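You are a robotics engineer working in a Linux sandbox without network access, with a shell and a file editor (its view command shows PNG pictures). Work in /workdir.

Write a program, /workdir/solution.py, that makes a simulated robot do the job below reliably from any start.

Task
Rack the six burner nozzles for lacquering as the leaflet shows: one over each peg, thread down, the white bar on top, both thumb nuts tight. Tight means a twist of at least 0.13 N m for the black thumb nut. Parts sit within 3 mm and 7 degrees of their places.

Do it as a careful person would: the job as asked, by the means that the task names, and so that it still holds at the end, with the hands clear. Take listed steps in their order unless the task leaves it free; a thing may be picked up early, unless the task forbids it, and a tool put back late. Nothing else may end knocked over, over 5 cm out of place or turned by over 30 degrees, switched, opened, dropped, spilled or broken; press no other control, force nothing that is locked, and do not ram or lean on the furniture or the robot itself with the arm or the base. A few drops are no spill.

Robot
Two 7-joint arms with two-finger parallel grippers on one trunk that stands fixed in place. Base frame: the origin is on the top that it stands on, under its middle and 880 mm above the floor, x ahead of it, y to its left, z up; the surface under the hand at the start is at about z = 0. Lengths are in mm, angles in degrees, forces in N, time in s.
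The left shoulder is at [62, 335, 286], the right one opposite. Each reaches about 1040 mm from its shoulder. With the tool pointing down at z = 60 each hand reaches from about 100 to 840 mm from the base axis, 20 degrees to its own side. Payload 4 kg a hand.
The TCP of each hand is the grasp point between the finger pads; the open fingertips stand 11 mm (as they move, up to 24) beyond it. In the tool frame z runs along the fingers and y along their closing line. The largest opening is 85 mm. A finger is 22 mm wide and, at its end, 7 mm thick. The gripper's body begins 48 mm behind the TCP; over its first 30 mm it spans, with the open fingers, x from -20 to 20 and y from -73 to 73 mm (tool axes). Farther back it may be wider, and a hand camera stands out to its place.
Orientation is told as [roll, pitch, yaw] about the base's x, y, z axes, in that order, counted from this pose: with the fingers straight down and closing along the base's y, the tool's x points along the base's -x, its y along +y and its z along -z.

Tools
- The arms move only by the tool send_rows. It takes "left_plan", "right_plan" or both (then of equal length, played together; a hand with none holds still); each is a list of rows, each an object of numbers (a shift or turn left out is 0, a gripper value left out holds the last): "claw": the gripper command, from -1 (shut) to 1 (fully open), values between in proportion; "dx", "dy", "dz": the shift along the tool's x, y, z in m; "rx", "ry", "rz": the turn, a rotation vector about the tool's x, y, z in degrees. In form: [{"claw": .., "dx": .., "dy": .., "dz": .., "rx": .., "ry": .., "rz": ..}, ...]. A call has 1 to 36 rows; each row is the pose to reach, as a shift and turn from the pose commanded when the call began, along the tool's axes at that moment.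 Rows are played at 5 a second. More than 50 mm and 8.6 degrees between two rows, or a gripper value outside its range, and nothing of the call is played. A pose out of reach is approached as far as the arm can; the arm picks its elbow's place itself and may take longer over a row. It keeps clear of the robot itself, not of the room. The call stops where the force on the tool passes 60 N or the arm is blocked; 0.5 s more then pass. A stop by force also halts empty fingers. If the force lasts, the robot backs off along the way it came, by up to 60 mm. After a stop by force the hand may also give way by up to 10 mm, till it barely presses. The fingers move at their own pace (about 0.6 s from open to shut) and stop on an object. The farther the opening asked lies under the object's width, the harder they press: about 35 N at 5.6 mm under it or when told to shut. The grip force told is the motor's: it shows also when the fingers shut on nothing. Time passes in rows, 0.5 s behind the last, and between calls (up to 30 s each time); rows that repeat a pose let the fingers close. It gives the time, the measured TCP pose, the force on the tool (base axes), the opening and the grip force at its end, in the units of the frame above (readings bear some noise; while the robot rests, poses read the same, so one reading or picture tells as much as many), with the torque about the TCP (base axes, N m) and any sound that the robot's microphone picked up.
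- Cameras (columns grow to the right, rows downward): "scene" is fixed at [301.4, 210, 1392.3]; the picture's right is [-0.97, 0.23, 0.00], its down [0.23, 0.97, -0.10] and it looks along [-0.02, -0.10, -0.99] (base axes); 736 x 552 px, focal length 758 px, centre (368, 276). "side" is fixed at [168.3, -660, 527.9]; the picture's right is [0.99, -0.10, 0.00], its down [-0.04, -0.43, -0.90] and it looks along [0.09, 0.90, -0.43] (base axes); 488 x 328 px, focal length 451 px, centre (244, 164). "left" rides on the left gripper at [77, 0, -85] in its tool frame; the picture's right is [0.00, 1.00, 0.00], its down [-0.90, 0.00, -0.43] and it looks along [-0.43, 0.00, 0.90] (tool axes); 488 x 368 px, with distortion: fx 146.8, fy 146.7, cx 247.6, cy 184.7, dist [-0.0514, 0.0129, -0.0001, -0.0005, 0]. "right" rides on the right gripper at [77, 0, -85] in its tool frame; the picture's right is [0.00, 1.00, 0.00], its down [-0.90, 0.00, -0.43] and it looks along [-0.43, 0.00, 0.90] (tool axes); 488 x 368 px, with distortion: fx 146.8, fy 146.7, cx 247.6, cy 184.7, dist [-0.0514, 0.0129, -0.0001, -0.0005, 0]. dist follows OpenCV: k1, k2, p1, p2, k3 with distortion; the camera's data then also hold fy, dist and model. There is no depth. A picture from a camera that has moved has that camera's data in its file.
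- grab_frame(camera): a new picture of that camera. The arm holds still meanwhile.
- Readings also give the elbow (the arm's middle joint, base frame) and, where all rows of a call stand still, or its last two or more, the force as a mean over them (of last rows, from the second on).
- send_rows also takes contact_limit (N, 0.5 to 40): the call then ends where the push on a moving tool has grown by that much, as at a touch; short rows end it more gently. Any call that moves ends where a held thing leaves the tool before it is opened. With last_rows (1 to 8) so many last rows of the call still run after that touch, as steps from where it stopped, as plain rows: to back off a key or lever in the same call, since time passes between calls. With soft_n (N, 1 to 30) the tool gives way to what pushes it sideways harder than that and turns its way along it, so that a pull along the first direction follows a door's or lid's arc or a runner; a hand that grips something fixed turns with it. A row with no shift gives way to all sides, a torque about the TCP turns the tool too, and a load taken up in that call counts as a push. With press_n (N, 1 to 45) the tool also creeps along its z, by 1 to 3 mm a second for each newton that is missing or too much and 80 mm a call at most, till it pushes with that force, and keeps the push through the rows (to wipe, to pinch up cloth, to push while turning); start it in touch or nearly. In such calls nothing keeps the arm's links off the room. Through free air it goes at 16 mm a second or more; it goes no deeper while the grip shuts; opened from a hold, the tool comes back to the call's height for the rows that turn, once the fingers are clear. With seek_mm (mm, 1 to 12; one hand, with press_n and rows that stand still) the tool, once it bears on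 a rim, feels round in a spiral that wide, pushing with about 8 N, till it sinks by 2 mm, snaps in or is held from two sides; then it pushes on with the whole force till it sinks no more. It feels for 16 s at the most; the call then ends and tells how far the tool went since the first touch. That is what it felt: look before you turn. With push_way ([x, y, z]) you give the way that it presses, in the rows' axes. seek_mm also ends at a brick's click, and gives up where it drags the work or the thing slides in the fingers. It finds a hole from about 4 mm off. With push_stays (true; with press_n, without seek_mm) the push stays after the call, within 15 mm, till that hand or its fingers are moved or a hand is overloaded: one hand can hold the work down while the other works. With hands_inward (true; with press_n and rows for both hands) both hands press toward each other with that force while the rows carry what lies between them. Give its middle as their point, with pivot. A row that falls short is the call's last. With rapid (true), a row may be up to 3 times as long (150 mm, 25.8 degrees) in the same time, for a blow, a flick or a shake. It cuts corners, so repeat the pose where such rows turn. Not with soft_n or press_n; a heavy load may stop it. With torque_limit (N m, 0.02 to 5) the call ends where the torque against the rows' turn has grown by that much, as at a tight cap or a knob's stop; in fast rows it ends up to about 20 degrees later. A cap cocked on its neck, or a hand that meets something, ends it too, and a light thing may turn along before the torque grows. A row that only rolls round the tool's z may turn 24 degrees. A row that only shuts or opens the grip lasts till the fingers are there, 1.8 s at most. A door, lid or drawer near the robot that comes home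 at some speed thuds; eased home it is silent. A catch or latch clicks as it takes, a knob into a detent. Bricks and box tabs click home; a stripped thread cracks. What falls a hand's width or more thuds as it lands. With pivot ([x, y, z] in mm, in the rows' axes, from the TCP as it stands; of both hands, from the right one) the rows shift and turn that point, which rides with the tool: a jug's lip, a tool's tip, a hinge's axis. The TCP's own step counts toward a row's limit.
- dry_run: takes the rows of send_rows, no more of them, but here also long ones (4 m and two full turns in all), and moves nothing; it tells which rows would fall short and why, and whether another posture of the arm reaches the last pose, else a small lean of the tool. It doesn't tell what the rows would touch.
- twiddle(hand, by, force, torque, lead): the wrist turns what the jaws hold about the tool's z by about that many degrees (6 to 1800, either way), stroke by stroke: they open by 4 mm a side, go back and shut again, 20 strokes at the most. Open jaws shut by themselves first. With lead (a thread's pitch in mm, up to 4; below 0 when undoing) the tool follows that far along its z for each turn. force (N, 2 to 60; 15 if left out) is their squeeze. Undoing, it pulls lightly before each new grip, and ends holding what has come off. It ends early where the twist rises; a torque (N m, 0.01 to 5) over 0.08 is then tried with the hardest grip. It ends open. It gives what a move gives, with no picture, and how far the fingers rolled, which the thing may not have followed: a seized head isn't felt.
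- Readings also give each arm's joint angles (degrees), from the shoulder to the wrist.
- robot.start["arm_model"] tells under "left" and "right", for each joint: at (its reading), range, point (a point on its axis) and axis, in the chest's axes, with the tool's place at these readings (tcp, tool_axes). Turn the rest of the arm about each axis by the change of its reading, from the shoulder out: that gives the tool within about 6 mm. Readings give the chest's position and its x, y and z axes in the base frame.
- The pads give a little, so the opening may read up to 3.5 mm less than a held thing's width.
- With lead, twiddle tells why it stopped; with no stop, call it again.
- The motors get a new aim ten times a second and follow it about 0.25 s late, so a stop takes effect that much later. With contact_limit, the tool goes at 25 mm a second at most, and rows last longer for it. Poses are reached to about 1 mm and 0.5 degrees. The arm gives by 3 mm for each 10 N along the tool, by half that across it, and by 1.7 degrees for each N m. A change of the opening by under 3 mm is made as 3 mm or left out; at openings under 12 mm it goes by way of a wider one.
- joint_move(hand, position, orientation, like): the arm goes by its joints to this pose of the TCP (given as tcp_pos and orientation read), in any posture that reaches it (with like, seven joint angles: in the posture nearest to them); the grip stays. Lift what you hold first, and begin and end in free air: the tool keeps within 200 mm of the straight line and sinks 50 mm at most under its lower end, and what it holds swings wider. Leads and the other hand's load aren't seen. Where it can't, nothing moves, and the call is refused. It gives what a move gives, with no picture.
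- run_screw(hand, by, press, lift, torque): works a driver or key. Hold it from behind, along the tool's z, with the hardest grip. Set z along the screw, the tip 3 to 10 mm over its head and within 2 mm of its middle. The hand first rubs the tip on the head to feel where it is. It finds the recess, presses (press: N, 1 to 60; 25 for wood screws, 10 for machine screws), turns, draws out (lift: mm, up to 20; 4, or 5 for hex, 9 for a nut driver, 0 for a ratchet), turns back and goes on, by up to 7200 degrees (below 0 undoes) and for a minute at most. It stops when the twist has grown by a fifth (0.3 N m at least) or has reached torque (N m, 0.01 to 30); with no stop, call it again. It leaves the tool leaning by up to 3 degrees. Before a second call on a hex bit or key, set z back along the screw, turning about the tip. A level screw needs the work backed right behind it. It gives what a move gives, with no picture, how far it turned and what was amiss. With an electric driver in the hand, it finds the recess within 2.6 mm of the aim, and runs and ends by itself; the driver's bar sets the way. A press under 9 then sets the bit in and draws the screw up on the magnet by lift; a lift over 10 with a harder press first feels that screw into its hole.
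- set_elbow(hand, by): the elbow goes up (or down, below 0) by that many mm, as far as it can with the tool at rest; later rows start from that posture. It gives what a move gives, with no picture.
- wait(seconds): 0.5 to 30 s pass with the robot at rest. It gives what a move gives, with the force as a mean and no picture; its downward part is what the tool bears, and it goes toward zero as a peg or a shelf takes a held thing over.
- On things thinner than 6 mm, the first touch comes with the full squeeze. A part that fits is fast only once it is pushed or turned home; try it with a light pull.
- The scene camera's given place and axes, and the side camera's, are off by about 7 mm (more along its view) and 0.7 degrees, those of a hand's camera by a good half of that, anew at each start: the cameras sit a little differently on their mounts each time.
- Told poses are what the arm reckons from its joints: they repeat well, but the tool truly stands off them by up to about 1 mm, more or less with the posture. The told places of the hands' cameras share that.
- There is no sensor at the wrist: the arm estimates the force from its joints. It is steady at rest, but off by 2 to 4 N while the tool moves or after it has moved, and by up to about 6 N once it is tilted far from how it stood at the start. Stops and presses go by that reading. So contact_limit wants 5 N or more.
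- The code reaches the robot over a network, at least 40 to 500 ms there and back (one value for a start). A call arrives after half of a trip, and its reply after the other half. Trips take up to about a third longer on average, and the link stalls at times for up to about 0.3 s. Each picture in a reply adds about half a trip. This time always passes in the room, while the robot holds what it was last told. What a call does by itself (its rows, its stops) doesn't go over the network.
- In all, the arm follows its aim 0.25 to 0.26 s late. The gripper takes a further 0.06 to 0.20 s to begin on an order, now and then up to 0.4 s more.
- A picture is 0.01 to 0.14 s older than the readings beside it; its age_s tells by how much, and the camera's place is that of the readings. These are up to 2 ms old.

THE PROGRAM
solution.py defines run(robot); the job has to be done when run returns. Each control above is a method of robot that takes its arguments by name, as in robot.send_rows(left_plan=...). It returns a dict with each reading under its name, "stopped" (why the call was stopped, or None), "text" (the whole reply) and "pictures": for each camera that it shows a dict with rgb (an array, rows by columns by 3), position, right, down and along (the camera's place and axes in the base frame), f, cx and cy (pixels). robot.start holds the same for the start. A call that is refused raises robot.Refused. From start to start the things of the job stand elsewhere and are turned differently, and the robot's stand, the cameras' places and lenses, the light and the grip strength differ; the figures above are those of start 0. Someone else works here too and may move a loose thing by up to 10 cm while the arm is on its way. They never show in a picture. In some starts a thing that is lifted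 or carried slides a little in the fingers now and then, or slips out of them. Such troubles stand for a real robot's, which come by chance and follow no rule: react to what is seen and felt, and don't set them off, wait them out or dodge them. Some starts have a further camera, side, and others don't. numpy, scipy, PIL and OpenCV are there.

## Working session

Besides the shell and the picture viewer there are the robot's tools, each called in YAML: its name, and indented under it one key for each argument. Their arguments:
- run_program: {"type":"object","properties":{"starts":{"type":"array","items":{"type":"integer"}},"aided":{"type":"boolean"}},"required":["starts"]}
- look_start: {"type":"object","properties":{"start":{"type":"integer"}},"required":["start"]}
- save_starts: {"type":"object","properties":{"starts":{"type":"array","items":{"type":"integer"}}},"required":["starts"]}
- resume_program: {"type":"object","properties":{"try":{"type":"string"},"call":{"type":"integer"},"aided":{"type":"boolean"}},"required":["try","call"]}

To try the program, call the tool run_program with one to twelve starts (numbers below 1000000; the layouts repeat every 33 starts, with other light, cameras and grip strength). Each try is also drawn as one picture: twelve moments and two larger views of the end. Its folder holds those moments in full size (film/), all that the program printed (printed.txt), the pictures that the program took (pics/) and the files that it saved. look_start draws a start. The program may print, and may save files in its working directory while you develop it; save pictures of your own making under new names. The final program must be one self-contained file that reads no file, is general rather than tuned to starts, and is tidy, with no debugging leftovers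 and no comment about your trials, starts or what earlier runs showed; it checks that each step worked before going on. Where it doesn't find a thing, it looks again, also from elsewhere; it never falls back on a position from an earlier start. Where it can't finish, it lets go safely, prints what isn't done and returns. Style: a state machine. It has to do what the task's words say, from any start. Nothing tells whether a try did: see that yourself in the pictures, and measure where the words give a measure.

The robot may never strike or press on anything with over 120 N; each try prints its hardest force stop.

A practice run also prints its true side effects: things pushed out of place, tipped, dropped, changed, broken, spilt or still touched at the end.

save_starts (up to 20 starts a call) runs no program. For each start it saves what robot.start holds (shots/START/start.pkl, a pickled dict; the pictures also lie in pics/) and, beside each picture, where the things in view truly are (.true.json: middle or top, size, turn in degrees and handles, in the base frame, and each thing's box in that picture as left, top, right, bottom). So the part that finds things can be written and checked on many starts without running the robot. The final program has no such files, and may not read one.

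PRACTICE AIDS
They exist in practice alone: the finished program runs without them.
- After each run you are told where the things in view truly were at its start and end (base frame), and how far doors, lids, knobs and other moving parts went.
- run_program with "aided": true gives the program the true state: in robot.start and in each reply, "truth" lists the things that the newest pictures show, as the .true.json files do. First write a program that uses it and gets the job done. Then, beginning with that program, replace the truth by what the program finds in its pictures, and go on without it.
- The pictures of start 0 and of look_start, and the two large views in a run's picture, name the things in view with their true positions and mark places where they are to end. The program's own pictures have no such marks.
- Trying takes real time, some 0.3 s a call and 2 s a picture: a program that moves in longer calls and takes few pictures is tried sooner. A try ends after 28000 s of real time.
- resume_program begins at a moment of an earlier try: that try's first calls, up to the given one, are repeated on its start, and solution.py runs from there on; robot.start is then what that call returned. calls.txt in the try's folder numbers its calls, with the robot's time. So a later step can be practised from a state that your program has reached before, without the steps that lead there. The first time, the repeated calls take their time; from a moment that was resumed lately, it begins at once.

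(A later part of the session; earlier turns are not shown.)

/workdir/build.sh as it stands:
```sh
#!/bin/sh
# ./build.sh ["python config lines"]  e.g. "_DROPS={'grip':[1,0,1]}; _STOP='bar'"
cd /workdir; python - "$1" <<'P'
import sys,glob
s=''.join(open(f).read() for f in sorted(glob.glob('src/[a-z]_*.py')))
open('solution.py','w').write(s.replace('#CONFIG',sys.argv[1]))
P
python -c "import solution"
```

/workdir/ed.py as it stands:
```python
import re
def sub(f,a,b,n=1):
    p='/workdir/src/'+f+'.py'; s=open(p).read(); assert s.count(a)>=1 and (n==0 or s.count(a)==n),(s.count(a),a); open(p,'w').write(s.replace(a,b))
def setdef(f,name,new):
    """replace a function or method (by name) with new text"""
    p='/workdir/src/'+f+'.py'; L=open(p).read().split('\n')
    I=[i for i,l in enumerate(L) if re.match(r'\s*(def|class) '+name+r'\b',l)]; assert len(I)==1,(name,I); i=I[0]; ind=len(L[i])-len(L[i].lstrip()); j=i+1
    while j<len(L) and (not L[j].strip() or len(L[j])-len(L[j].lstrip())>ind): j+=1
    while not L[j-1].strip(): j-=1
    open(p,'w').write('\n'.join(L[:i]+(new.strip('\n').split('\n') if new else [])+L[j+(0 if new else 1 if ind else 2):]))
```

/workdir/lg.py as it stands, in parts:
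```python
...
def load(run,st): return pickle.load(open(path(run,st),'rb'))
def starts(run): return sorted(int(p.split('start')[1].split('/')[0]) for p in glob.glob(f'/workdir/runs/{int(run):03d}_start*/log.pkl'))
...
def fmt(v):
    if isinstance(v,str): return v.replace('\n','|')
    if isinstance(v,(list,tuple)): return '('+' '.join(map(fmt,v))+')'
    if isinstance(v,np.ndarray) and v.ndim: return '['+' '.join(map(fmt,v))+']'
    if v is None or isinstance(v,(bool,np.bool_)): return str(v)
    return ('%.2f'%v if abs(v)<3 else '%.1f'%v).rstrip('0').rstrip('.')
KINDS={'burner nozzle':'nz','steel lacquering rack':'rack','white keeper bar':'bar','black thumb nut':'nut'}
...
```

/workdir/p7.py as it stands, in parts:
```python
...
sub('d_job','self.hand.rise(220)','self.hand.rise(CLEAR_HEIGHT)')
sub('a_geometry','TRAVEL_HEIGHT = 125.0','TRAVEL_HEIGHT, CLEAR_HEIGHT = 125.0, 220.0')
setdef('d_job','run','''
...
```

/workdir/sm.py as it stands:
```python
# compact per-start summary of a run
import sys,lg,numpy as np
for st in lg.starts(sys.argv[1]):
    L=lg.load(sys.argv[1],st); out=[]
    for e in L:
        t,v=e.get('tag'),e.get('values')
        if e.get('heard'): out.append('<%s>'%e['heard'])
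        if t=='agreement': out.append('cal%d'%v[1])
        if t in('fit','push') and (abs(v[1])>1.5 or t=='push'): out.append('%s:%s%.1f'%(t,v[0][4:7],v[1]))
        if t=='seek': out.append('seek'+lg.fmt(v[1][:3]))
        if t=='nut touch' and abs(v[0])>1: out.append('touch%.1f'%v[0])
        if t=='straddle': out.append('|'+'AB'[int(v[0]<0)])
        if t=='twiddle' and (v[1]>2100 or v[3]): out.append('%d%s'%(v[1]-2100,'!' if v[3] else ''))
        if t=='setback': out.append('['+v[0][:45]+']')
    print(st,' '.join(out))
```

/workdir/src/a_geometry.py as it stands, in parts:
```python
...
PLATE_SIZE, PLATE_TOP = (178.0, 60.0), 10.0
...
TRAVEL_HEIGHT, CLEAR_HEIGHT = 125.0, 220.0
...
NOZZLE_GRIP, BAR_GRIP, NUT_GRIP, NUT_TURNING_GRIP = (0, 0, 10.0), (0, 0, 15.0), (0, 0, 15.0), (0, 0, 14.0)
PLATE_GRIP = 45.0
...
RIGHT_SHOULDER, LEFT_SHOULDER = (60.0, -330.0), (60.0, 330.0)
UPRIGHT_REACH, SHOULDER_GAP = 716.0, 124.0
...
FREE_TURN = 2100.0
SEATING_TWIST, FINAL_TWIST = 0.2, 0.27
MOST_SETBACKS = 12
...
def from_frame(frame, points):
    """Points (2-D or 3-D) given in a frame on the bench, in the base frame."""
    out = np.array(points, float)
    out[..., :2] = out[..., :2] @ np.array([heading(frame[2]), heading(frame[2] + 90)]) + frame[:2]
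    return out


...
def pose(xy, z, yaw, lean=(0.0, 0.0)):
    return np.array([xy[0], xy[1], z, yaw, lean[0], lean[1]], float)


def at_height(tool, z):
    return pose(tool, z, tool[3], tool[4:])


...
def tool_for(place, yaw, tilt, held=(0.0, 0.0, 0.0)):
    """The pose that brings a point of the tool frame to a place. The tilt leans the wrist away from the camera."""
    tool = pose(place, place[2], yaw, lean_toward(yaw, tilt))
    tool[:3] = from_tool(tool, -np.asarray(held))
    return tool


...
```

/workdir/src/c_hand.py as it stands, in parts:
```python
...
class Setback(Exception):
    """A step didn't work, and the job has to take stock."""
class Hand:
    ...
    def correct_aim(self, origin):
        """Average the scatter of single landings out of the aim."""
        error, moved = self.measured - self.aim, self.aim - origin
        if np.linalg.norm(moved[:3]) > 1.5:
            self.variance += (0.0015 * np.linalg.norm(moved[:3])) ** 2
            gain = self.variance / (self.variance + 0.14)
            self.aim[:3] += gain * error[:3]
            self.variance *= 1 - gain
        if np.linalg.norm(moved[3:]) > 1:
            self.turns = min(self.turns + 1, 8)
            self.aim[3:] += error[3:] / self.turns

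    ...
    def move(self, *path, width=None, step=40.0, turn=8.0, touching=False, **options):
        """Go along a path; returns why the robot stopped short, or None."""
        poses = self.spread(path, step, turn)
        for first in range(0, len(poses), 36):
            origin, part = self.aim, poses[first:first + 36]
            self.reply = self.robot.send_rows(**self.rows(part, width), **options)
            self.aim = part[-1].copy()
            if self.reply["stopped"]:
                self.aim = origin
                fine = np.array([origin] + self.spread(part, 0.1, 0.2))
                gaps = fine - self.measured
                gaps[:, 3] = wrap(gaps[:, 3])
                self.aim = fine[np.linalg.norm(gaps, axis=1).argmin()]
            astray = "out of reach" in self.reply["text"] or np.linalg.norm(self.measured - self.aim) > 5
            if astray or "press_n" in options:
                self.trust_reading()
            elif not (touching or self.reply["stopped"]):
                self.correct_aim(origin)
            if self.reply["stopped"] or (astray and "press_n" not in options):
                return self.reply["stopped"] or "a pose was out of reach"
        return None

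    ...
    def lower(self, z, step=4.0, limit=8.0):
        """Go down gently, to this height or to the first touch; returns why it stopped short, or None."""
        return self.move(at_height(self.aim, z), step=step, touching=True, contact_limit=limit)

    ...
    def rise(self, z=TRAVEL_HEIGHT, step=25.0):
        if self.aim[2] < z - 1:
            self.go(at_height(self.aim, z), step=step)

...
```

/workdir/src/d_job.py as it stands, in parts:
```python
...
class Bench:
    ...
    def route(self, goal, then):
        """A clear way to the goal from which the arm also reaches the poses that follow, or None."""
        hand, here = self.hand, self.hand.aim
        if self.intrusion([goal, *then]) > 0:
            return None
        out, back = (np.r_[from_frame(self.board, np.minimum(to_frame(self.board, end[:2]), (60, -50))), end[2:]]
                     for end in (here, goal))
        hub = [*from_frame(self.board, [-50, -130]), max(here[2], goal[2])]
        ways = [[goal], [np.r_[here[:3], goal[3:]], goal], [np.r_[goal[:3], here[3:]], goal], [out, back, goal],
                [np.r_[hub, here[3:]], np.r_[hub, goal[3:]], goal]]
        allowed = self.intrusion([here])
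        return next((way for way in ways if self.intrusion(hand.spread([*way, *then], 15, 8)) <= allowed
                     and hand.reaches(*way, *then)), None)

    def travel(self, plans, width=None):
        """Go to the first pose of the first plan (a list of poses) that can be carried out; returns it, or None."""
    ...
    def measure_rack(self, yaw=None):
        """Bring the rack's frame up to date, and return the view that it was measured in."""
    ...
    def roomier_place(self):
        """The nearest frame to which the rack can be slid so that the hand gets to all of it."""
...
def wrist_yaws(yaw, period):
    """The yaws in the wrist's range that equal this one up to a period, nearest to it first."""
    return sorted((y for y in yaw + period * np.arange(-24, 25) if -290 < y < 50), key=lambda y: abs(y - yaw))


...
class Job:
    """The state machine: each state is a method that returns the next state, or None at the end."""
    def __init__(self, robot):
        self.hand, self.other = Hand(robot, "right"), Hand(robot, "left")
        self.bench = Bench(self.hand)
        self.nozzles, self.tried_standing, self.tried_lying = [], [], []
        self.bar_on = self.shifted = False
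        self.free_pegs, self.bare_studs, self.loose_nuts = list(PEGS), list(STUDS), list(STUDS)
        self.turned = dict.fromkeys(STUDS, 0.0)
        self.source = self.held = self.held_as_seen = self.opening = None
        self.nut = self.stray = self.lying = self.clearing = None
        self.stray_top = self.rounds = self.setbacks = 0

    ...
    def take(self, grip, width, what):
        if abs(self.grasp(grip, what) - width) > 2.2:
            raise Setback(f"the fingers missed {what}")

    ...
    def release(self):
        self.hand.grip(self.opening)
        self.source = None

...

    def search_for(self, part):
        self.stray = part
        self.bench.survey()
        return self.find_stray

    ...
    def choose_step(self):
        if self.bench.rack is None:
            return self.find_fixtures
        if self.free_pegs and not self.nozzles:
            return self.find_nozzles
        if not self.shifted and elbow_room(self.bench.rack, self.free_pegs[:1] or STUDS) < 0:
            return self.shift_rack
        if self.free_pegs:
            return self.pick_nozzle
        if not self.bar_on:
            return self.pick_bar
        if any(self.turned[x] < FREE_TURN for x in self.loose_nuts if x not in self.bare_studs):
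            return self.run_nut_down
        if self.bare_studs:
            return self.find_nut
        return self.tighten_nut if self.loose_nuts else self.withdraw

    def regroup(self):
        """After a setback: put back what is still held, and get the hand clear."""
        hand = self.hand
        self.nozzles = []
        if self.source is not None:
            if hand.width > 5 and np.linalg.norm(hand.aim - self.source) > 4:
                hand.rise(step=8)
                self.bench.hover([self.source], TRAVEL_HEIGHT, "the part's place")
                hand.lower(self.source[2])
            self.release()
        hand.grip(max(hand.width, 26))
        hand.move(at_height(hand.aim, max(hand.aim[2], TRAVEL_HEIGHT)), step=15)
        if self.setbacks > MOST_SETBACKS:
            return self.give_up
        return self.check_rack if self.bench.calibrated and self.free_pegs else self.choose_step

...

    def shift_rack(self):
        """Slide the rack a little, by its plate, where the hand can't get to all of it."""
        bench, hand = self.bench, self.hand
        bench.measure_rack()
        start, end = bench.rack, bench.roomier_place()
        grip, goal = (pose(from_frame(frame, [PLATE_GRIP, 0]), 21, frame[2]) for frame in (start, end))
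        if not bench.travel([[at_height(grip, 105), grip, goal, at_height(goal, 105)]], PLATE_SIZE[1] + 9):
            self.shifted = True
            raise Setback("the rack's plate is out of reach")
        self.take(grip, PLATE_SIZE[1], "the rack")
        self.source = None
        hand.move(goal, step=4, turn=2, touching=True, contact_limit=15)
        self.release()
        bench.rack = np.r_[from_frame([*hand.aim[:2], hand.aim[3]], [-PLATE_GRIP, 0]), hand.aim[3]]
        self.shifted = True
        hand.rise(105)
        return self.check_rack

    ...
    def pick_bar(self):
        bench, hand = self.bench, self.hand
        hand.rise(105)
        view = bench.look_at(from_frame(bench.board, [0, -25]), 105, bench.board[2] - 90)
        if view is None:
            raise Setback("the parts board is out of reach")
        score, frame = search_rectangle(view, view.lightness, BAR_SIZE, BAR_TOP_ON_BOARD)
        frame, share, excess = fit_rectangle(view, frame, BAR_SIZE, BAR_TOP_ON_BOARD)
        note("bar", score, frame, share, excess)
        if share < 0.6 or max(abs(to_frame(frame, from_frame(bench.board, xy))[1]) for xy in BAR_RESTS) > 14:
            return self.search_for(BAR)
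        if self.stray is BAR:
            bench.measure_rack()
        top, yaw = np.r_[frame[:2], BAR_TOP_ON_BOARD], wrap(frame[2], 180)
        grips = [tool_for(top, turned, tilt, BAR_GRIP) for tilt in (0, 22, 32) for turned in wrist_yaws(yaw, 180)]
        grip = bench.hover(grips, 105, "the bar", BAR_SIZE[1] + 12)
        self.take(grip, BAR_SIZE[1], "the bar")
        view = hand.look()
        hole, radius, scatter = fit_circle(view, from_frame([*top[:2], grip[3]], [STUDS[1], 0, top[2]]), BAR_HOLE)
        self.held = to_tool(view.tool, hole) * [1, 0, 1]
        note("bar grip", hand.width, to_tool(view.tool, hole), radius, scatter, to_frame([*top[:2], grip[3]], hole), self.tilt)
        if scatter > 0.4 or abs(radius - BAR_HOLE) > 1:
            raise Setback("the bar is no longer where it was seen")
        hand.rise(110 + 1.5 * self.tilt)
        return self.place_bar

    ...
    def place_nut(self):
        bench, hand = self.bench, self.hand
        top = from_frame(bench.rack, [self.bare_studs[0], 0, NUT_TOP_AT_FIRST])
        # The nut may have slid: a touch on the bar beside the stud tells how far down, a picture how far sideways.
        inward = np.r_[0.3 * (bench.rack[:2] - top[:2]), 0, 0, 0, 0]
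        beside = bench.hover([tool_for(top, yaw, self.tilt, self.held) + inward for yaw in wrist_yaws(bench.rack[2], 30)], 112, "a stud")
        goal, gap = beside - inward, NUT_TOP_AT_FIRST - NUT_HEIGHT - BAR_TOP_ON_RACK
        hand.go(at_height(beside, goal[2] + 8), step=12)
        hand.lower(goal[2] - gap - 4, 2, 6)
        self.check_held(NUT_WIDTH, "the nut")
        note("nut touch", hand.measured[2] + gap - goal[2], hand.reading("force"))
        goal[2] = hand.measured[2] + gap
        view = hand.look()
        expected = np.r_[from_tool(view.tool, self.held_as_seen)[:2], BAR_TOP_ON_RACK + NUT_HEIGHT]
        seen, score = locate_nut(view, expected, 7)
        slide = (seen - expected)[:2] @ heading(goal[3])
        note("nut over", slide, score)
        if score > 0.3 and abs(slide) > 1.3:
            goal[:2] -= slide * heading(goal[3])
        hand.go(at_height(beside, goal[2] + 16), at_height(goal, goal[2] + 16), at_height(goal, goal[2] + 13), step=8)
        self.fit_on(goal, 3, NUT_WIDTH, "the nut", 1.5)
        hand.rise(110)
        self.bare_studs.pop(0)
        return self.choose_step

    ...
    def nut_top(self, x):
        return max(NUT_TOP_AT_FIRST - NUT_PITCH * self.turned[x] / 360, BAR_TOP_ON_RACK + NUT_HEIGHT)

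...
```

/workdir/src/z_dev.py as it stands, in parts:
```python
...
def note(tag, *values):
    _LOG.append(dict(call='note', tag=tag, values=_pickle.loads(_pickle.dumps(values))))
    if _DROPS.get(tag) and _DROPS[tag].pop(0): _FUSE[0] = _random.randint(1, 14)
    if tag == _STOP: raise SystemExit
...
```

```bash
cd /workdir && cat > p8.py <<'E'
from ed import *
sub('a_geometry','SEATING_TWIST, FINAL_TWIST = 0.2, 0.27','SEATING_TWIST, FINAL_TWIST = 0.18, 0.27')
sub('c_hand','''            astray = "out of reach" in self.reply["text"] or np.linalg.norm(self.measured - self.aim) > 5
''','''            astray = "out of reach" in self.reply["text"] or np.linalg.norm(self.measured - self.aim) > 10
''')
sub('c_hand','''        error, moved = self.measured - self.aim, self.aim - origin
''','''        if np.linalg.norm(self.measured - self.aim) > 2.5:
            self.reply = self.robot.wait(seconds=0.5)
            note("settle", self.measured - self.aim)
        error, moved = self.measured - self.aim, self.aim - origin
''')
sub('c_hand','"""Average the scatter of single landings out of the aim."""','"""Let the arm settle, and average the scatter of single landings out of the aim."""')
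sub('d_job','''        ways = [[goal], [np.r_[here[:3], goal[3:]], goal], [np.r_[goal[:3], here[3:]], goal], [out, back, goal],
                [np.r_[hub, here[3:]], np.r_[hub, goal[3:]], goal]]
''','''        ways = [[goal], [np.r_[here[:3], goal[3:]], goal], [np.r_[goal[:3], here[3:]], goal],
                [(here + goal) / 2 + [45, 0, 0, 0, 0, 0], goal], [out, back, goal],
                [np.r_[hub, here[3:]], np.r_[hub, goal[3:]], goal]]
''')
sub('d_job','''        grips = [tool_for(top, turned, tilt, BAR_GRIP) for tilt in (0, 22, 32) for turned in wrist_yaws(yaw, 180)]
''','''        tilts = (0, 22, 32) if np.linalg.norm(top[:2] - RIGHT_SHOULDER) < UPRIGHT_REACH else (22, 32)
        grips = [tool_for(top, turned, tilt, BAR_GRIP) for tilt in tilts for turned in wrist_yaws(yaw, 180)]
''')
sub('d_job','''        beside = bench.hover([tool_for(top, yaw, self.tilt, self.held) + inward for yaw in wrist_yaws(bench.rack[2], 30)], 112, "a stud")
''','''        besides = [tool_for(top, yaw, self.tilt, self.held) + inward for yaw in wrist_yaws(bench.rack[2], 30)]
        beside = bench.hover(besides, 112, "a stud", onward=-1.8 * inward)
''')
setdef('d_job','hover','''
    def hover(self, goals, z, what, width=None, onward=0.0):
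        """Go to height z over the first of the goals that is in reach, with a step onward from it; returns that goal."""
        plan = self.travel([[at_height(goal, z), goal, goal + onward] for goal in goals], width)
        if plan is None:
            raise Setback(f"{what} is out of reach")
        return plan[1]
''')
sub('d_job','''            if hand.width > 5 and np.linalg.norm(hand.aim - self.source) > 4:
                hand.rise(step=8)
                self.bench.hover([self.source], TRAVEL_HEIGHT, "the part's place")
                hand.lower(self.source[2])
''','''            if hand.laden and np.linalg.norm((hand.aim - self.source)[:2]) > 4:
                hand.rise(112, 8)
                self.bench.hover([self.source], 105, "the part's place")
            if hand.laden:
                hand.lower(self.source[2])
''')
setdef('d_job','shift_rack','''
    def shift_rack(self):
        """Slide the rack a little where the hand can't get to all of it."""
        self.bench.measure_rack()
        self.shifted, self.rack_home = True, self.bench.rack
        self.slide_rack(self.bench.roomier_place())
        return self.check_rack

    def return_rack(self):
        home, self.rack_home = self.rack_home, None
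        self.bench.measure_rack()
        self.slide_rack(home)
        return self.choose_step
''')
sub('d_job','''    def search_for(self, part):
''','''    def slide_rack(self, end):
        """Take the rack by its plate and slide it to this frame."""
        bench, hand = self.bench, self.hand
        grip, goal = (pose(from_frame(frame, [PLATE_GRIP, 0]), 21, frame[2]) for frame in (bench.rack, end))
        if not bench.travel([[at_height(grip, 105), grip, goal, at_height(goal, 105)]], PLATE_SIZE[1] + 9):
            raise Setback("the rack's plate is out of reach")
        self.take(grip, PLATE_SIZE[1], "the rack")
        hand.move(goal, step=4, turn=2, touching=True, contact_limit=15)
        self.release()
        bench.rack = np.r_[from_frame([*hand.aim[:2], hand.aim[3]], [-PLATE_GRIP, 0]), hand.aim[3]]
        hand.rise(105)

    def search_for(self, part):
''')
sub('d_job','''        return self.tighten_nut if self.loose_nuts else self.withdraw
''','''        if self.loose_nuts:
            return self.tighten_nut
        return self.withdraw if self.rack_home is None else self.return_rack
''')
sub('d_job','self.nut = self.stray = self.lying = self.clearing = None','self.nut = self.stray = self.lying = self.clearing = self.rack_home = None')
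sub('d_job','''        bench.measure_rack()
        top = from_frame(bench.rack, [x, 0, self.nut_top(x)])
''','''        known = bench.rack
        bench.measure_rack()
        # The fingers draw the rack to where they aim, so following every small change would walk it along the bench.
        if np.abs(from_frame(known, [x, 0]) - from_frame(bench.rack, [x, 0])).max() < 1.5:
            bench.rack = known
        top = from_frame(bench.rack, [x, 0, self.nut_top(x)])
''')
E
python p8.py
cat > cfg_skip.txt <<'E'
_fn=Job.find_nozzles
def _f(self): _fn(self); self.free_pegs=[]; return self.choose_step
Job.find_nozzles=_f
def _c(self): self.bench.measure_rack(); return self.choose_step
Job.check_rack=_c
E
./build.sh "$(cat cfg_skip.txt)
_pb=Job.pick_bar
def _p(self):
    global _STOP
    if 50<self.bench.rack[1]<250 and not self.setbacks: _DROPS['nut grip']=[1,1]; self.turned=dict.fromkeys(STUDS,2100.); _STOP='straddle'
    return _pb(self)
Job.pick_bar=_p"; python - <<'E'
import lg
for st in lg.starts(26):
    print(st,[lg.fmt(e['values'][0]) for e in lg.load(26,st) if e.get('tag')=='rack'][0])
E
```

```text
20 [248.4 123.1 -92.2]
23 [231.5 115.3 -84.5]
25 [258.5 66.3 -96.8]
27 [227.9 157.4 -87.9]
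30 [225.6 143.3 -87.7]
```

run_program:
  starts: [17,18,4,20,23,25,27,30]
  aided: true

```text
start 17: the program ran to its end; ended at 891 s after 407 calls; force stops 0; side effects: none; picture: runs/028_start17/film.png
truly, at the start (base frame, mm): steel lacquering rack middle [177.0, 341.0, 33.0], turned -81.0 degrees; burner nozzle middle [331.0, 319.0, 17.0], turned 101.0 degrees; burner nozzle middle [296.0, 297.0, 17.0], turned 156.0 degrees; burner nozzle middle [266.0, 250.0, 17.0], turned -60.0 degrees; burner nozzle middle [421.0, 269.0, 17.0], turned -67.0 degrees; burner nozzle middle [258.0, 298.0, 17.0], turned -149.0 degrees; burner nozzle middle [288.0, 213.0, 17.0], turned 148.0 degrees; white keeper bar middle [340.0, 387.0, 23.0], turned 9.0 degrees; black thumb nut middle [287.0, 433.0, 17.0], turned 99.0 degrees; black thumb nut middle [376.0, 447.0, 17.0], turned 99.0 degrees; cleaner lid middle [308.0, 623.0, 223.0], turned -79.0 degrees; domed cap middle [376.0, 23.0, 25.0], turned -79.0 degrees; domed cap middle [370.0, 59.0, 25.0], turned -79.0 degrees; domed cap middle [374.0, -14.0, 24.0], turned -79.0 degrees; domed cap middle [364.0, 89.0, 26.0], turned -79.0 degrees; short domed cap middle [347.0, -30.0, 20.0], turned -79.0 degrees
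truly, at the end (base frame, mm): steel lacquering rack middle [179.0, 338.0, 33.0], turned -82.0 degrees; burner nozzle middle [331.0, 319.0, 17.0], turned 101.0 degrees; burner nozzle middle [296.0, 297.0, 17.0], turned 156.0 degrees; burner nozzle middle [266.0, 250.0, 17.0], turned -60.0 degrees; burner nozzle middle [421.0, 269.0, 17.0], turned -67.0 degrees; burner nozzle middle [258.0, 298.0, 17.0], turned -149.0 degrees; burner nozzle middle [288.0, 213.0, 17.0], turned 148.0 degrees; white keeper bar middle [178.0, 338.0, 47.0], turned 98.0 degrees; black thumb nut middle [190.0, 261.0, 59.0], turned 87.0 degrees; black thumb nut middle [167.0, 415.0, 59.0], turned 92.0 degrees; threaded pipe nipple middle [227.0, 194.0, 6.0], turned -62.0 degrees; threaded pipe nipple middle [238.0, 183.0, 6.0], turned -69.0 degrees; threaded pipe nipple middle [190.0, 170.0, 6.0], turned -66.0 degrees; threaded pipe nipple middle [197.0, 159.0, 6.0], turned -66.0 degrees; threaded pipe nipple middle [244.0, 171.0, 6.0], turned -70.0 degrees; threaded pipe nipple middle [205.0, 149.0, 6.0], turned -66.0 degrees
truly, parts that move: clamp lever turns from 0 (shut) to 90 (open) degrees: 0 at the start, 0 to 0 on the way, 0 at the end; cleaner timer turns from 0 (shut) to 270 (open) degrees: 0 at the start, 0 to 0 on the way, 0 at the end
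Done.

start 18: the program ran to its end; ended at 982 s after 338 calls; force stops 0; side effects: none; picture: runs/028_start18/film.png
truly, at the start (base frame, mm): steel lacquering rack middle [178.0, 289.0, 33.0], turned -76.0 degrees; burner nozzle middle [284.0, 186.0, 17.0], turned -83.0 degrees; burner nozzle middle [293.0, 165.0, 17.0], turned -84.0 degrees; burner nozzle middle [279.0, 262.0, 17.0], turned 32.0 degrees; burner nozzle middle [295.0, 130.0, 17.0], turned -170.0 degrees; burner nozzle middle [331.0, 271.0, 17.0], turned 114.0 degrees; burner nozzle middle [415.0, 185.0, 17.0], turned 149.0 degrees; white keeper bar middle [334.0, 346.0, 23.0], turned 6.0 degrees; black thumb nut middle [284.0, 394.0, 17.0], turned 96.0 degrees; black thumb nut middle [373.0, 403.0, 17.0], turned 96.0 degrees; cleaner lid middle [333.0, 582.0, 223.0], turned -84.0 degrees; ultrasonic cleaner middle [333.0, 582.0, 105.0], turned -84.0 degrees; domed cap middle [342.0, 44.0, 26.0], turned -84.0 degrees; air chamber middle [380.0, 71.0, 21.0], turned -117.0 degrees; domed cap middle [345.0, 14.0, 25.0], turned -84.0 degrees; air chamber middle [377.0, 114.0, 21.0], turned -29.0 degrees
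truly, at the end (base frame, mm): steel lacquering rack middle [179.0, 289.0, 33.0], turned -76.0 degrees; burner nozzle middle [284.0, 186.0, 17.0], turned -83.0 degrees; burner nozzle middle [293.0, 165.0, 17.0], turned -84.0 degrees; burner nozzle middle [279.0, 262.0, 17.0], turned 32.0 degrees; burner nozzle middle [295.0, 130.0, 17.0], turned -170.0 degrees; burner nozzle middle [331.0, 271.0, 17.0], turned 114.0 degrees; burner nozzle middle [415.0, 185.0, 17.0], turned 149.0 degrees; white keeper bar middle [179.0, 289.0, 47.0], turned 103.0 degrees; black thumb nut middle [197.0, 213.0, 59.0], turned 100.0 degrees; black thumb nut middle [161.0, 365.0, 59.0], turned 103.0 degrees; threaded pipe nipple middle [215.0, 162.0, 6.0], turned -67.0 degrees; threaded pipe nipple middle [225.0, 149.0, 6.0], turned -74.0 degrees; threaded pipe nipple middle [175.0, 141.0, 6.0], turned -71.0 degrees; threaded pipe nipple middle [230.0, 137.0, 6.0], turned -75.0 degrees; threaded pipe nipple middle [181.0, 129.0, 6.0], turned -71.0 degrees; threaded pipe nipple middle [233.0, 125.0, 6.0], turned -75.0 degrees
truly, parts that move: cleaner timer turns from 0 (shut) to 270 (open) degrees: 0 at the start, 0 to 0 on the way, 0 at the end
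Done.

start 4: the program ran to its end; ended at 805 s after 283 calls; force stops 0; side effects: none; picture: runs/028_start4/film.png
truly, at the start (base frame, mm): steel lacquering rack middle [246.0, 36.0, 33.0], turned -89.0 degrees; burner nozzle middle [373.0, -18.0, 17.0], turned 22.0 degrees; burner nozzle middle [457.0, -38.0, 17.0], turned 152.0 degrees; burner nozzle middle [450.0, -72.0, 17.0], turned -87.0 degrees; burner nozzle middle [324.0, -129.0, 17.0], turned -96.0 degrees; burner nozzle middle [330.0, -168.0, 17.0], turned -100.0 degrees; burner nozzle middle [444.0, -120.0, 17.0], turned -105.0 degrees; white keeper bar middle [406.0, 37.0, 23.0], turned -10.0 degrees; black thumb nut middle [370.0, 97.0, 17.0], turned 80.0 degrees; black thumb nut middle [459.0, 81.0, 17.0], turned 80.0 degrees; cleaner lid middle [476.0, 279.0, 223.0], turned -100.0 degrees; 17 mm spanner middle [672.0, -164.0, 408.0], turned 157.0 degrees; 19 mm spanner middle [634.0, -390.0, 399.0], turned 158.0 degrees; nozzle rack leaflet middle [599.0, -125.0, 115.0], turned -102.0 degrees; ultrasonic cleaner middle [476.0, 279.0, 105.0], turned -100.0 degrees; air chamber middle [385.0, -226.0, 21.0], turned -133.0 degrees
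truly, at the end (base frame, mm): steel lacquering rack middle [245.0, 35.0, 33.0], turned -89.0 degrees; burner nozzle middle [373.0, -18.0, 17.0], turned 22.0 degrees; burner nozzle middle [457.0, -38.0, 17.0], turned 152.0 degrees; burner nozzle middle [450.0, -72.0, 17.0], turned -87.0 degrees; burner nozzle middle [324.0, -129.0, 17.0], turned -96.0 degrees; burner nozzle middle [330.0, -168.0, 17.0], turned -100.0 degrees; burner nozzle middle [444.0, -120.0, 17.0], turned -105.0 degrees; white keeper bar middle [245.0, 35.0, 47.0], turned -90.0 degrees; black thumb nut middle [246.0, -43.0, 59.0], turned 119.0 degrees; black thumb nut middle [245.0, 113.0, 59.0], turned 85.0 degrees; threaded pipe nipple middle [251.0, -94.0, 6.0], turned -82.0 degrees; threaded pipe nipple middle [257.0, -109.0, 6.0], turned -90.0 degrees; threaded pipe nipple middle [207.0, -104.0, 6.0], turned -86.0 degrees; threaded pipe nipple middle [259.0, -122.0, 6.0], turned -90.0 degrees; threaded pipe nipple middle [210.0, -116.0, 6.0], turned -86.0 degrees; threaded pipe nipple middle [258.0, -135.0, 6.0], turned -90.0 degrees
truly, parts that move: cleaner timer turns from 0 (shut) to 270 (open) degrees: 0 at the start, 0 to 0 on the way, 0 at the end
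Done.

start 20: the program ran to its end; ended at 585 s after 855 calls; force stops 0; side effects: none; picture: runs/028_start20/film.png
truly, at the start (base frame, mm): steel lacquering rack middle [248.0, 123.0, 33.0], turned -92.0 degrees; burner nozzle middle [295.0, 4.0, 17.0], turned 90.0 degrees; burner nozzle middle [321.0, -33.0, 17.0], turned 143.0 degrees; burner nozzle middle [466.0, -107.0, 17.0], turned 37.0 degrees; burner nozzle middle [339.0, 55.0, 17.0], turned 128.0 degrees; burner nozzle middle [195.0, -18.0, 17.0], turned 16.0 degrees; burner nozzle middle [455.0, 55.0, 17.0], turned 107.0 degrees; white keeper bar middle [396.0, 121.0, 23.0], turned 0.0 degrees; black thumb nut middle [351.0, 174.0, 17.0], turned 90.0 degrees; black thumb nut middle [441.0, 175.0, 17.0], turned 90.0 degrees; cleaner lid middle [429.0, 362.0, 223.0], turned -91.0 degrees; ultrasonic cleaner plug middle [728.0, 395.0, 170.0], turned -91.0 degrees; ultrasonic cleaner middle [429.0, 362.0, 105.0], turned -91.0 degrees; air chamber middle [412.0, -71.0, 21.0], turned 1.0 degrees; air chamber middle [414.0, -108.0, 21.0], turned -36.0 degrees; lid middle [413.0, 567.0, 164.0], turned -91.0 degrees
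truly, at the end (base frame, mm): steel lacquering rack middle [248.0, 123.0, 33.0], turned -92.0 degrees; burner nozzle middle [295.0, 4.0, 17.0], turned 90.0 degrees; burner nozzle middle [321.0, -33.0, 17.0], turned 143.0 degrees; burner nozzle middle [466.0, -107.0, 17.0], turned 37.0 degrees; burner nozzle middle [339.0, 55.0, 17.0], turned 128.0 degrees; burner nozzle middle [195.0, -18.0, 17.0], turned 16.0 degrees; burner nozzle middle [455.0, 55.0, 17.0], turned 107.0 degrees; white keeper bar middle [248.0, 124.0, 48.0], turned -92.0 degrees; black thumb nut middle [264.0, 69.0, 22.0], turned 88.0 degrees; black thumb nut middle [246.0, 45.0, 66.0], turned 87.0 degrees; threaded pipe nipple middle [259.0, -40.0, 6.0], turned -74.0 degrees; threaded pipe nipple middle [267.0, -54.0, 6.0], turned -82.0 degrees; threaded pipe nipple middle [217.0, -56.0, 6.0], turned -78.0 degrees; threaded pipe nipple middle [271.0, -66.0, 6.0], turned -82.0 degrees; threaded pipe nipple middle [222.0, -68.0, 6.0], turned -78.0 degrees; domed cap middle [374.0, -11.0, 15.0], turned -172.0 degrees
truly, parts that move: cleaner timer turns from 0 (shut) to 270 (open) degrees: 0 at the start, 0 to 0 on the way, 0 at the end
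place_nut: the held thing left the tool (injected)
place_nut: the held thing left the tool (injected)
fetch_stray: a pose was out of reach
fetch_stray: a pose was out of reach
find_stray: a nut is missing
find_stray: a nut is missing
find_stray: a nut is missing
find_stray: a nut is missing
find_stray: a nut is missing
find_stray: a nut is missing
find_stray: a nut is missing
find_stray: a nut is missing
find_stray: a nut is missing
Not done: 1 nut(s) not on, 2 nut(s) not tight

start 23: the program ran to its end; ended at 172 s after 169 calls; force stops 0; side effects: none; picture: runs/028_start23/film.png
truly, at the start (base frame, mm): steel lacquering rack middle [231.0, 116.0, 33.0], turned -84.0 degrees; burner nozzle middle [382.0, 98.0, 17.0], turned -130.0 degrees; burner nozzle middle [433.0, 91.0, 17.0], turned 36.0 degrees; burner nozzle middle [302.0, 90.0, 17.0], turned -129.0 degrees; burner nozzle middle [476.0, 55.0, 17.0], turned -57.0 degrees; burner nozzle middle [315.0, 37.0, 17.0], turned -74.0 degrees; burner nozzle middle [177.0, 137.0, 17.0], turned -168.0 degrees; white keeper bar middle [380.0, 161.0, 23.0], turned 6.0 degrees; black thumb nut middle [330.0, 209.0, 17.0], turned 96.0 degrees; black thumb nut middle [420.0, 218.0, 17.0], turned 96.0 degrees; cleaner lid middle [380.0, 397.0, 223.0], turned -84.0 degrees; ultrasonic cleaner middle [380.0, 397.0, 105.0], turned -84.0 degrees; ultrasonic cleaner plug middle [673.0, 465.0, 170.0], turned -84.0 degrees; ultrasonic cleaner cord middle [587.0, 460.0, 30.0]; air chamber middle [406.0, 6.0, 21.0], turned -156.0 degrees; air chamber middle [415.0, -35.0, 21.0], turned 8.0 degrees
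truly, at the end (base frame, mm): steel lacquering rack middle [232.0, 115.0, 33.0], turned -84.0 degrees; burner nozzle middle [382.0, 98.0, 17.0], turned -130.0 degrees; burner nozzle middle [433.0, 91.0, 17.0], turned 36.0 degrees; burner nozzle middle [302.0, 90.0, 17.0], turned -129.0 degrees; burner nozzle middle [476.0, 55.0, 17.0], turned -57.0 degrees; burner nozzle middle [315.0, 37.0, 17.0], turned -74.0 degrees; burner nozzle middle [177.0, 137.0, 17.0], turned -168.0 degrees; white keeper bar middle [231.0, 115.0, 48.0], turned -84.0 degrees; black thumb nut middle [224.0, 193.0, 66.0], turned 97.0 degrees; black thumb nut middle [239.0, 38.0, 66.0], turned 95.0 degrees; cleaner timer middle [290.0, 316.0, 61.0], turned to 0.0 degrees (shut 0.0, open 270.0); wire basket middle [207.0, 340.0, 47.0], turned -84.0 degrees; nozzle rack parts board middle [377.0, 186.0, 10.0], turned 6.0 degrees; threaded pipe nipple middle [259.0, -22.0, 6.0], turned -67.0 degrees; domed cap middle [370.0, 20.0, 15.0], turned -165.0 degrees; air chamber middle [402.0, 44.0, 21.0], turned -76.0 degrees
truly, parts that move: cleaner timer turns from 0 (shut) to 270 (open) degrees: 0 at the start, 0 to 0 on the way, 0 at the end
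place_nut: the held thing left the tool (injected)
pick_nut: the held thing left the tool (injected)

start 25: the program ran to its end; ended at 814 s after 1050 calls; force stops 0; side effects: none; picture: runs/028_start25/film.png
truly, at the start (base frame, mm): steel lacquering rack middle [259.0, 66.0, 33.0], turned -97.0 degrees; burner nozzle middle [407.0, 9.0, 17.0], turned -76.0 degrees; burner nozzle middle [202.0, 58.0, 17.0], turned -57.0 degrees; burner nozzle middle [492.0, -3.0, 17.0], turned 107.0 degrees; burner nozzle middle [480.0, -165.0, 17.0], turned -120.0 degrees; burner nozzle middle [466.0, -106.0, 17.0], turned -103.0 degrees; burner nozzle middle [311.0, -17.0, 17.0], turned 145.0 degrees; white keeper bar middle [413.0, 78.0, 23.0], turned -7.0 degrees; black thumb nut middle [375.0, 136.0, 17.0], turned 83.0 degrees; black thumb nut middle [464.0, 125.0, 17.0], turned 83.0 degrees; cleaner lid middle [464.0, 308.0, 223.0], turned -97.0 degrees; ultrasonic cleaner middle [464.0, 308.0, 105.0], turned -97.0 degrees; air chamber middle [404.0, -157.0, 21.0], turned -42.0 degrees; air chamber middle [406.0, -121.0, 21.0], turned -5.0 degrees; air chamber middle [397.0, -200.0, 21.0], turned -130.0 degrees; air chamber middle [406.0, -79.0, 21.0], turned -169.0 degrees
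truly, at the end (base frame, mm): steel lacquering rack middle [259.0, 65.0, 33.0], turned -97.0 degrees; burner nozzle middle [409.0, 9.0, 17.0], turned -74.0 degrees; burner nozzle middle [202.0, 58.0, 17.0], turned -57.0 degrees; burner nozzle middle [492.0, -3.0, 17.0], turned 107.0 degrees; burner nozzle middle [480.0, -165.0, 17.0], turned -120.0 degrees; burner nozzle middle [466.0, -106.0, 17.0], turned -103.0 degrees; burner nozzle middle [311.0, -17.0, 17.0], turned 144.0 degrees; white keeper bar middle [258.0, 65.0, 48.0], turned -97.0 degrees; black thumb nut middle [268.0, 143.0, 66.0], turned 94.0 degrees; black thumb nut middle [249.0, -12.0, 66.0], turned -171.0 degrees; cleaner timer middle [359.0, 248.0, 61.0], turned to 0.0 degrees (shut 0.0, open 270.0); wire basket middle [283.0, 290.0, 47.0], turned -97.0 degrees; nozzle rack parts board middle [416.0, 103.0, 10.0], turned -7.0 degrees; threaded pipe nipple middle [256.0, -75.0, 6.0], turned -79.0 degrees; domed cap middle [373.0, -61.0, 15.0], turned -178.0 degrees; air chamber middle [409.0, -41.0, 21.0], turned -89.0 degrees
truly, parts that move: cleaner timer turns from 0 (shut) to 270 (open) degrees: 0 at the start, 0 to 0 on the way, 0 at the end
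place_nut: the held thing left the tool (injected)
place_nut: the held thing left the tool (injected)
inspect_stray: a fallen nut couldn't be stood up
drag_stray: the fingers couldn't take a fallen nut

start 27: the program ran to its end; ended at 228 s after 170 calls; force stops 0; side effects: none; picture: runs/028_start27/film.png
truly, at the start (base frame, mm): steel lacquering rack middle [228.0, 157.0, 33.0], turned -88.0 degrees; burner nozzle middle [310.0, 57.0, 17.0], turned -15.0 degrees; burner nozzle middle [450.0, 88.0, 17.0], turned 64.0 degrees; burner nozzle middle [167.0, 132.0, 17.0], turned -79.0 degrees; burner nozzle middle [304.0, 127.0, 17.0], turned -157.0 degrees; burner nozzle middle [343.0, 102.0, 17.0], turned -119.0 degrees; burner nozzle middle [390.0, 123.0, 17.0], turned -157.0 degrees; white keeper bar middle [379.0, 185.0, 23.0], turned 0.0 degrees; black thumb nut middle [334.0, 238.0, 17.0], turned 90.0 degrees; black thumb nut middle [424.0, 239.0, 17.0], turned 90.0 degrees; cleaner lid middle [401.0, 420.0, 223.0], turned -90.0 degrees; ultrasonic cleaner middle [401.0, 420.0, 105.0], turned -90.0 degrees; cleaner timer middle [304.0, 348.0, 61.0], turned to 0.0 degrees (shut 0.0, open 270.0); air chamber middle [396.0, -13.0, 21.0], turned 2.0 degrees; air chamber middle [399.0, -49.0, 21.0], turned -35.0 degrees; air chamber middle [391.0, 29.0, 21.0], turned -162.0 degrees
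truly, at the end (base frame, mm): steel lacquering rack middle [228.0, 156.0, 33.0], turned -87.0 degrees; burner nozzle middle [310.0, 57.0, 17.0], turned -15.0 degrees; burner nozzle middle [450.0, 88.0, 17.0], turned 64.0 degrees; burner nozzle middle [167.0, 132.0, 17.0], turned -79.0 degrees; burner nozzle middle [304.0, 127.0, 17.0], turned -157.0 degrees; burner nozzle middle [343.0, 102.0, 17.0], turned -119.0 degrees; burner nozzle middle [390.0, 123.0, 17.0], turned -157.0 degrees; white keeper bar middle [227.0, 157.0, 48.0], turned -88.0 degrees; black thumb nut middle [231.0, 78.0, 66.0], turned 85.0 degrees; black thumb nut middle [224.0, 234.0, 66.0], turned 146.0 degrees; cleaner timer middle [304.0, 348.0, 61.0], turned to 0.0 degrees (shut 0.0, open 270.0); wire basket middle [224.0, 380.0, 47.0], turned -90.0 degrees; nozzle rack parts board middle [379.0, 210.0, 10.0], turned 0.0 degrees; threaded pipe nipple middle [242.0, 14.0, 6.0], turned -72.0 degrees; domed cap middle [356.0, 47.0, 15.0], turned -171.0 degrees; air chamber middle [390.0, 67.0, 21.0], turned -82.0 degrees
truly, parts that move: cleaner timer turns from 0 (shut) to 270 (open) degrees: 0 at the start, 0 to 0 on the way, 0 at the end
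place_nut: the held thing left the tool (injected)
place_nut: the held thing left the tool (injected)

start 30: the program ran to its end; ended at 729 s after 678 calls; force stops 0; side effects: none; picture: runs/028_start30/film.png
truly, at the start (base frame, mm): steel lacquering rack middle [226.0, 144.0, 33.0], turned -88.0 degrees; burner nozzle middle [343.0, 111.0, 17.0], turned -73.0 degrees; burner nozzle middle [459.0, 50.0, 17.0], turned -99.0 degrees; burner nozzle middle [397.0, 130.0, 17.0], turned -144.0 degrees; burner nozzle middle [315.0, 20.0, 17.0], turned 58.0 degrees; burner nozzle middle [453.0, 9.0, 17.0], turned -142.0 degrees; burner nozzle middle [302.0, 54.0, 17.0], turned -84.0 degrees; white keeper bar middle [379.0, 190.0, 23.0], turned 4.0 degrees; black thumb nut middle [330.0, 239.0, 17.0], turned 94.0 degrees; black thumb nut middle [420.0, 246.0, 17.0], turned 94.0 degrees; cleaner lid middle [386.0, 426.0, 223.0], turned -86.0 degrees; ultrasonic cleaner plug middle [680.0, 486.0, 170.0], turned -86.0 degrees; ultrasonic cleaner middle [386.0, 426.0, 105.0], turned -86.0 degrees; air chamber middle [408.0, -7.0, 21.0], turned 6.0 degrees; air chamber middle [401.0, 35.0, 21.0], turned -158.0 degrees; air chamber middle [413.0, -43.0, 21.0], turned -31.0 degrees
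truly, at the end (base frame, mm): steel lacquering rack middle [226.0, 143.0, 33.0], turned -87.0 degrees; burner nozzle middle [343.0, 111.0, 17.0], turned -73.0 degrees; burner nozzle middle [459.0, 50.0, 17.0], turned -99.0 degrees; burner nozzle middle [397.0, 130.0, 17.0], turned -144.0 degrees; burner nozzle middle [315.0, 20.0, 17.0], turned 58.0 degrees; burner nozzle middle [453.0, 9.0, 17.0], turned -142.0 degrees; burner nozzle middle [302.0, 54.0, 17.0], turned -84.0 degrees; white keeper bar middle [226.0, 143.0, 48.0], turned -88.0 degrees; black thumb nut middle [222.0, 221.0, 66.0], turned -24.0 degrees; black thumb nut middle [229.0, 65.0, 66.0], turned -3.0 degrees; cleaner timer middle [293.0, 347.0, 61.0], turned to 0.0 degrees (shut 0.0, open 270.0); wire basket middle [211.0, 374.0, 47.0], turned -86.0 degrees; nozzle rack parts board middle [378.0, 214.0, 10.0], turned 5.0 degrees; threaded pipe nipple middle [253.0, 10.0, 6.0], turned -69.0 degrees; domed cap middle [364.0, 50.0, 15.0], turned -167.0 degrees; air chamber middle [397.0, 73.0, 21.0], turned -78.0 degrees
truly, parts that move: cleaner timer turns from 0 (shut) to 270 (open) degrees: 0 at the start, 0 to 0 on the way, 0 at the end
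place_nut: the held thing left the tool (injected)
place_nut: the held thing left the tool (injected)
inspect_stray: a fallen nut couldn't be stood up
```

```bash
cd /workdir && cp -r src src_v4; python sm.py 28 | cut -c1-200 | head -3; cat > s7.py <<'E'
import lg,sys,numpy as np
run=sys.argv[1]; kind=sys.argv[3]
for st in sys.argv[2].split(','):
    L=lg.load(run,st); print('==',st); T=[]; line=''; n=0
    for i,e in enumerate(L):
        if e['call']=='grab_frame': T=[t for t in e.get('truth') or [] if lg.KINDS.get(t['name'])==kind and t['centre'][2]<45 and (kind!='nz' or t['tilt']>3)]
        t,v=e.get('tag'),e.get('values')
        tt=' '.join('%s y%d t%d'%(lg.fmt(np.array(x['centre'])),x['yaw'],x['tilt']) for x in T)
        if t in('stray','inspect','clearing'): print(line); line='%d %s %s | %s |'%(i,t,lg.fmt(v),tt if t!='clearing' else '')
        if t=='setback': 
            line+=' [%s]'%v[0][:40]; n+='missing' in v[0]
            if n>1: break
        if t=='low grip': line+=' z%.1f'%v[0]
        if t in('low width','probe'): line+=' %s%.1f'%(t[0],v[0])
        if t=='set down': line+=' sd%.1f'%v[0][2]
        if t=='fit': line+=' FIT'
    print(line)
E
python s7.py 28 20,25,30 nut | cut -c1-190
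```

```text
4 cal26 touch-1.4 |A touch-1.4 |B |B 120 240 360 402! 404! 405! |A 120 240 360 401! 421 441 |B 406! 426 427! |A 443! 463 483
17 cal20 touch-1.3 |A touch-1.4 fit:nut6.3 push:nut0.8 |B |B 120 240 360 401! 402! 403! |A 120 240 360 402! 404! 405! |B 404! 404! 405! |A 405! 406! 407!
18 cal28 touch-1.3 |A touch-1.0 |B |B 120 240 360 402! 404! 405! |A 120 240 360 401! 402! 404! |B 405! 407! 408! |A 404! 415! 426!
== 20
 FIT [the held thing left the tool (injected)] p22.1 [the held thing left the tool (injected)] p22.1 FIT
223 stray (nut (0.25 260.2 75.4 11 68)) |  |
293 clearing ([117.2 -14.1 0] 7.6 2.49 [-280 -160]) |  | z51.0 l0.0 z50.9 l0.0 z50.8 l0.0 [a pose was out of reach]
386 stray (nut (0.25 263.7 72.6 11 64)) | [264 69 22] y88 t90 |
482 clearing ([116.2 -13.9 0] 7.9 2.49 [-280 -160]) |  | z51.2 l0.0 [a pose was out of reach]
553 stray (nut (0.19 342.5 106.8 11 8)) | [264 69 22] y88 t90 | [a nut is missing]
608 stray (nut (0.2 263.9 72.1 11 68)) | [264 69 22] y88 t90 | [a nut is missing]
== 25
 FIT [the held thing left the tool (injected)] p22.1 [the held thing left the tool (injected)]
210 stray (nut (0.49 392.2 -11.1 11 108)) | [314 2 8] y-113 t0 [393 -17 11] y-78 t90 |
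259 clearing ([117.4 -18.3 -30] 8.7 4.7 [-280 -160]) |  | z-0.6 l16.0 sd0.0
284 inspect (0.42 -0.15 [-3 -1] 6 0.14) | [314 2 8] y-113 t0 [114 -17 11] y151 t90 | z-0.7 l16.0 sd1.5
304 inspect (0.51 0.27 [12 -10] 6 0.82) | [314 2 8] y-113 t0 [126 -25 11] y-24 t90 | z-0.6 l16.0 sd3.4
324 inspect (0.55 -0.2 [22 -18] -50 0.93) | [314 2 8] y-113 t0 [141 -34 11] y156 t90 | z-0.4 l22.4 sd0.0
349 inspect (0.61 0.15 [13 5] 46 0.16) | [314 2 8] y-113 t0 [131 -10 11] y25 t90 | z-0.4 l16.0 sd-0.2
374 inspect (0.66 0.14 [3 -3] 18 0.98) | [314 2 8] y-113 t0 [118 -19 11] y-29 t90 | z-0.7 l16.0 sd0.1
399 inspect (0.58 0.22 [2 -1] 22 1.08) | [314 2 8] y-113 t0 [116 -17 11] y-31 t90 | z-0.6 l16.0 sd-0.1
424 inspect (0.5 0.38 [-3 3] 30 0.95) | [314 2 8] y-113 t0 [111 -15 11] y-28 t90 | z-0.7 l21.6 sd-0.2
449 inspect (0.66 0.42 [1 -2] -6 0.91) | [314 2 8] y-113 t0 [116 -19 11] y-57 t90 | z-0.7 l21.6 sd-0.2
474 inspect (0.62 0.29 [0 0] 6 0.87) | [314 2 8] y-113 t0 [116 -18 11] y-121 t90 | z-0.7 l22.1 sd1.2
494 inspect (0.69 1.48 [15 -5] 14 0.64) | [314 2 8] y-113 t0 [131 -24 8] y61 t180 | p13.7 z-0.7 l22.1 sd1.8
562 inspect (0.66 0.43 [25 -14] 18 0.68) | [314 2 8] y-113 t0 [148 -35 10] y-121 t55 | z0.1 l22.7 sd-0.1
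587 inspect (0.65 0.26 [8 -3] 30 1.06) | [314 2 8] y-113 t0 [122 -22 10] y-139 t56 | z-0.7 l22.7 sd-0.3 [a fallen nut couldn't be stood up]
666 stray (nut (0.37 115.1 -13.7 11 96)) | [314 2 8] y-113 t0 [113 -17 10] y150 t55 |
730 clearing ([119.3 -19.4 -30] 9.8 5.1 [-280 -160]) |  | z0.0 l23.2 sd0.1
755 inspect (0.6 0.36 [2 -1] -22 0.85) | [314 2 8] y-113 t0 [116 -18 10] y24 t56 | z-0.1 l22.1 sd-0.1
780 inspect (0.66 0.42 [2 2] -14 0.88) | [314 2 8] y-113 t0 [116 -15 10] y46 t56 | z-0.7 l23.5 sd4.2
800 inspect (0.68 1.55 [10 2] -34 0.55) | [314 2 8] y-113 t0 [129 -19 8] y-157 t0 | p21.6 FIT
929 stray (nut (0.27 395.4 171.5 11 80)) | [314 2 8] y-113 t0 |
1007 clearing ([119 -18.7 -30] 10 5.1 [-280 -160]) |  | [the fingers couldn't take a fallen nut]
1062 stray (nut (0.22 316.8 5.1 11 80)) | [314 2 8] y-113 t0 |
1132 clearing ([121 -0.33 -30] 9.6 4.9 [-280 -140]) |  | z-0.5 l21.6 sd-0.3
1157 inspect (0.67 1.08 [-4 0] 66 0.22) | [119 1 8] y138 t0 | p21.6 FIT
== 30
 FIT [the held thing left the tool (injected)] p22.0 [the held thing left the tool (injected)] p22.0 FIT
223 stray (nut (0.35 290.4 137.4 11 124)) | [293 135 8] y-167 t180 |
275 clearing ([125.8 111.5 -60] 8.6 3.5 [-260 -80]) |  | z-0.4 l22.0 sd0.1
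300 inspect (0.71 0.51 [0 -7] 68 0.89) | [125 111 8] y9 t180 | z-0.2 l22.0 sd0.1
325 inspect (0.68 0.68 [1 -7] 60 0.89) |  | z-0.3 l21.6 sd0.0
350 inspect (0.69 1.51 [0 -5] 68 0.91) | [126 112 8] y-117 t180 | p13.2 z-0.8 l21.6 sd2.5
382 inspect (0.7 0.81 [11 -14] -56 1.5) | [136 94 10] y9 t55 | z-0.3 l22.4 sd0.2
407 inspect (0.68 0.77 [0 3] -48 1.52) | [123 112 10] y-61 t55 | z-0.2 l23.6 sd0.1
432 inspect (0.72 0.69 [2 0] -32 1.47) | [127 108 10] y-13 t56 | z-0.1 l22.0 sd0.2
457 inspect (0.76 0.55 [0 0] -16 1.26) | [127 108 10] y16 t56 | z-0.4 l23.2 sd0.1
482 inspect (0.74 0.33 [3 1] -48 1.51) | [128 109 10] y31 t56 | z-0.3 l22.8 sd0.1
507 inspect (0.74 0.76 [0 3] -44 1.43) | [124 112 10] y-37 t56 | z-0.3 l21.6 sd-0.1
532 inspect (0.76 0.56 [2 1] -20 1.27) | [128 109 10] y9 t56 | z-0.2 l23.2 sd0.0
557 inspect (0.73 0.56 [2 0] -40 1.51) | [128 108 10] y28 t56 | z-0.2 l22.8 sd0.0
582 inspect (0.76 -0.06 [3 0] -48 1.43) | [129 109 10] y68 t56 | z-0.1 l22.4 sd0.0 [a fallen nut couldn't be stood up]
661 stray (nut (0.54 123.3 115.6 11 108)) | [125 112 10] y1 t56 |
720 clearing ([141 -68.6 -30] 12.5 6.2 [-260 -260]) |  | z-0.2 l21.6 sd0.1
745 inspect (0.69 0.76 [0 0] -2 0.29) | [138 -66 10] y-141 t56 | z-1.0 l21.6 sd1.6
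765 inspect (0.62 1.27 [7 -9] 58 1.03) | [148 -72 8] y24 t0 | p22.0 FIT
```

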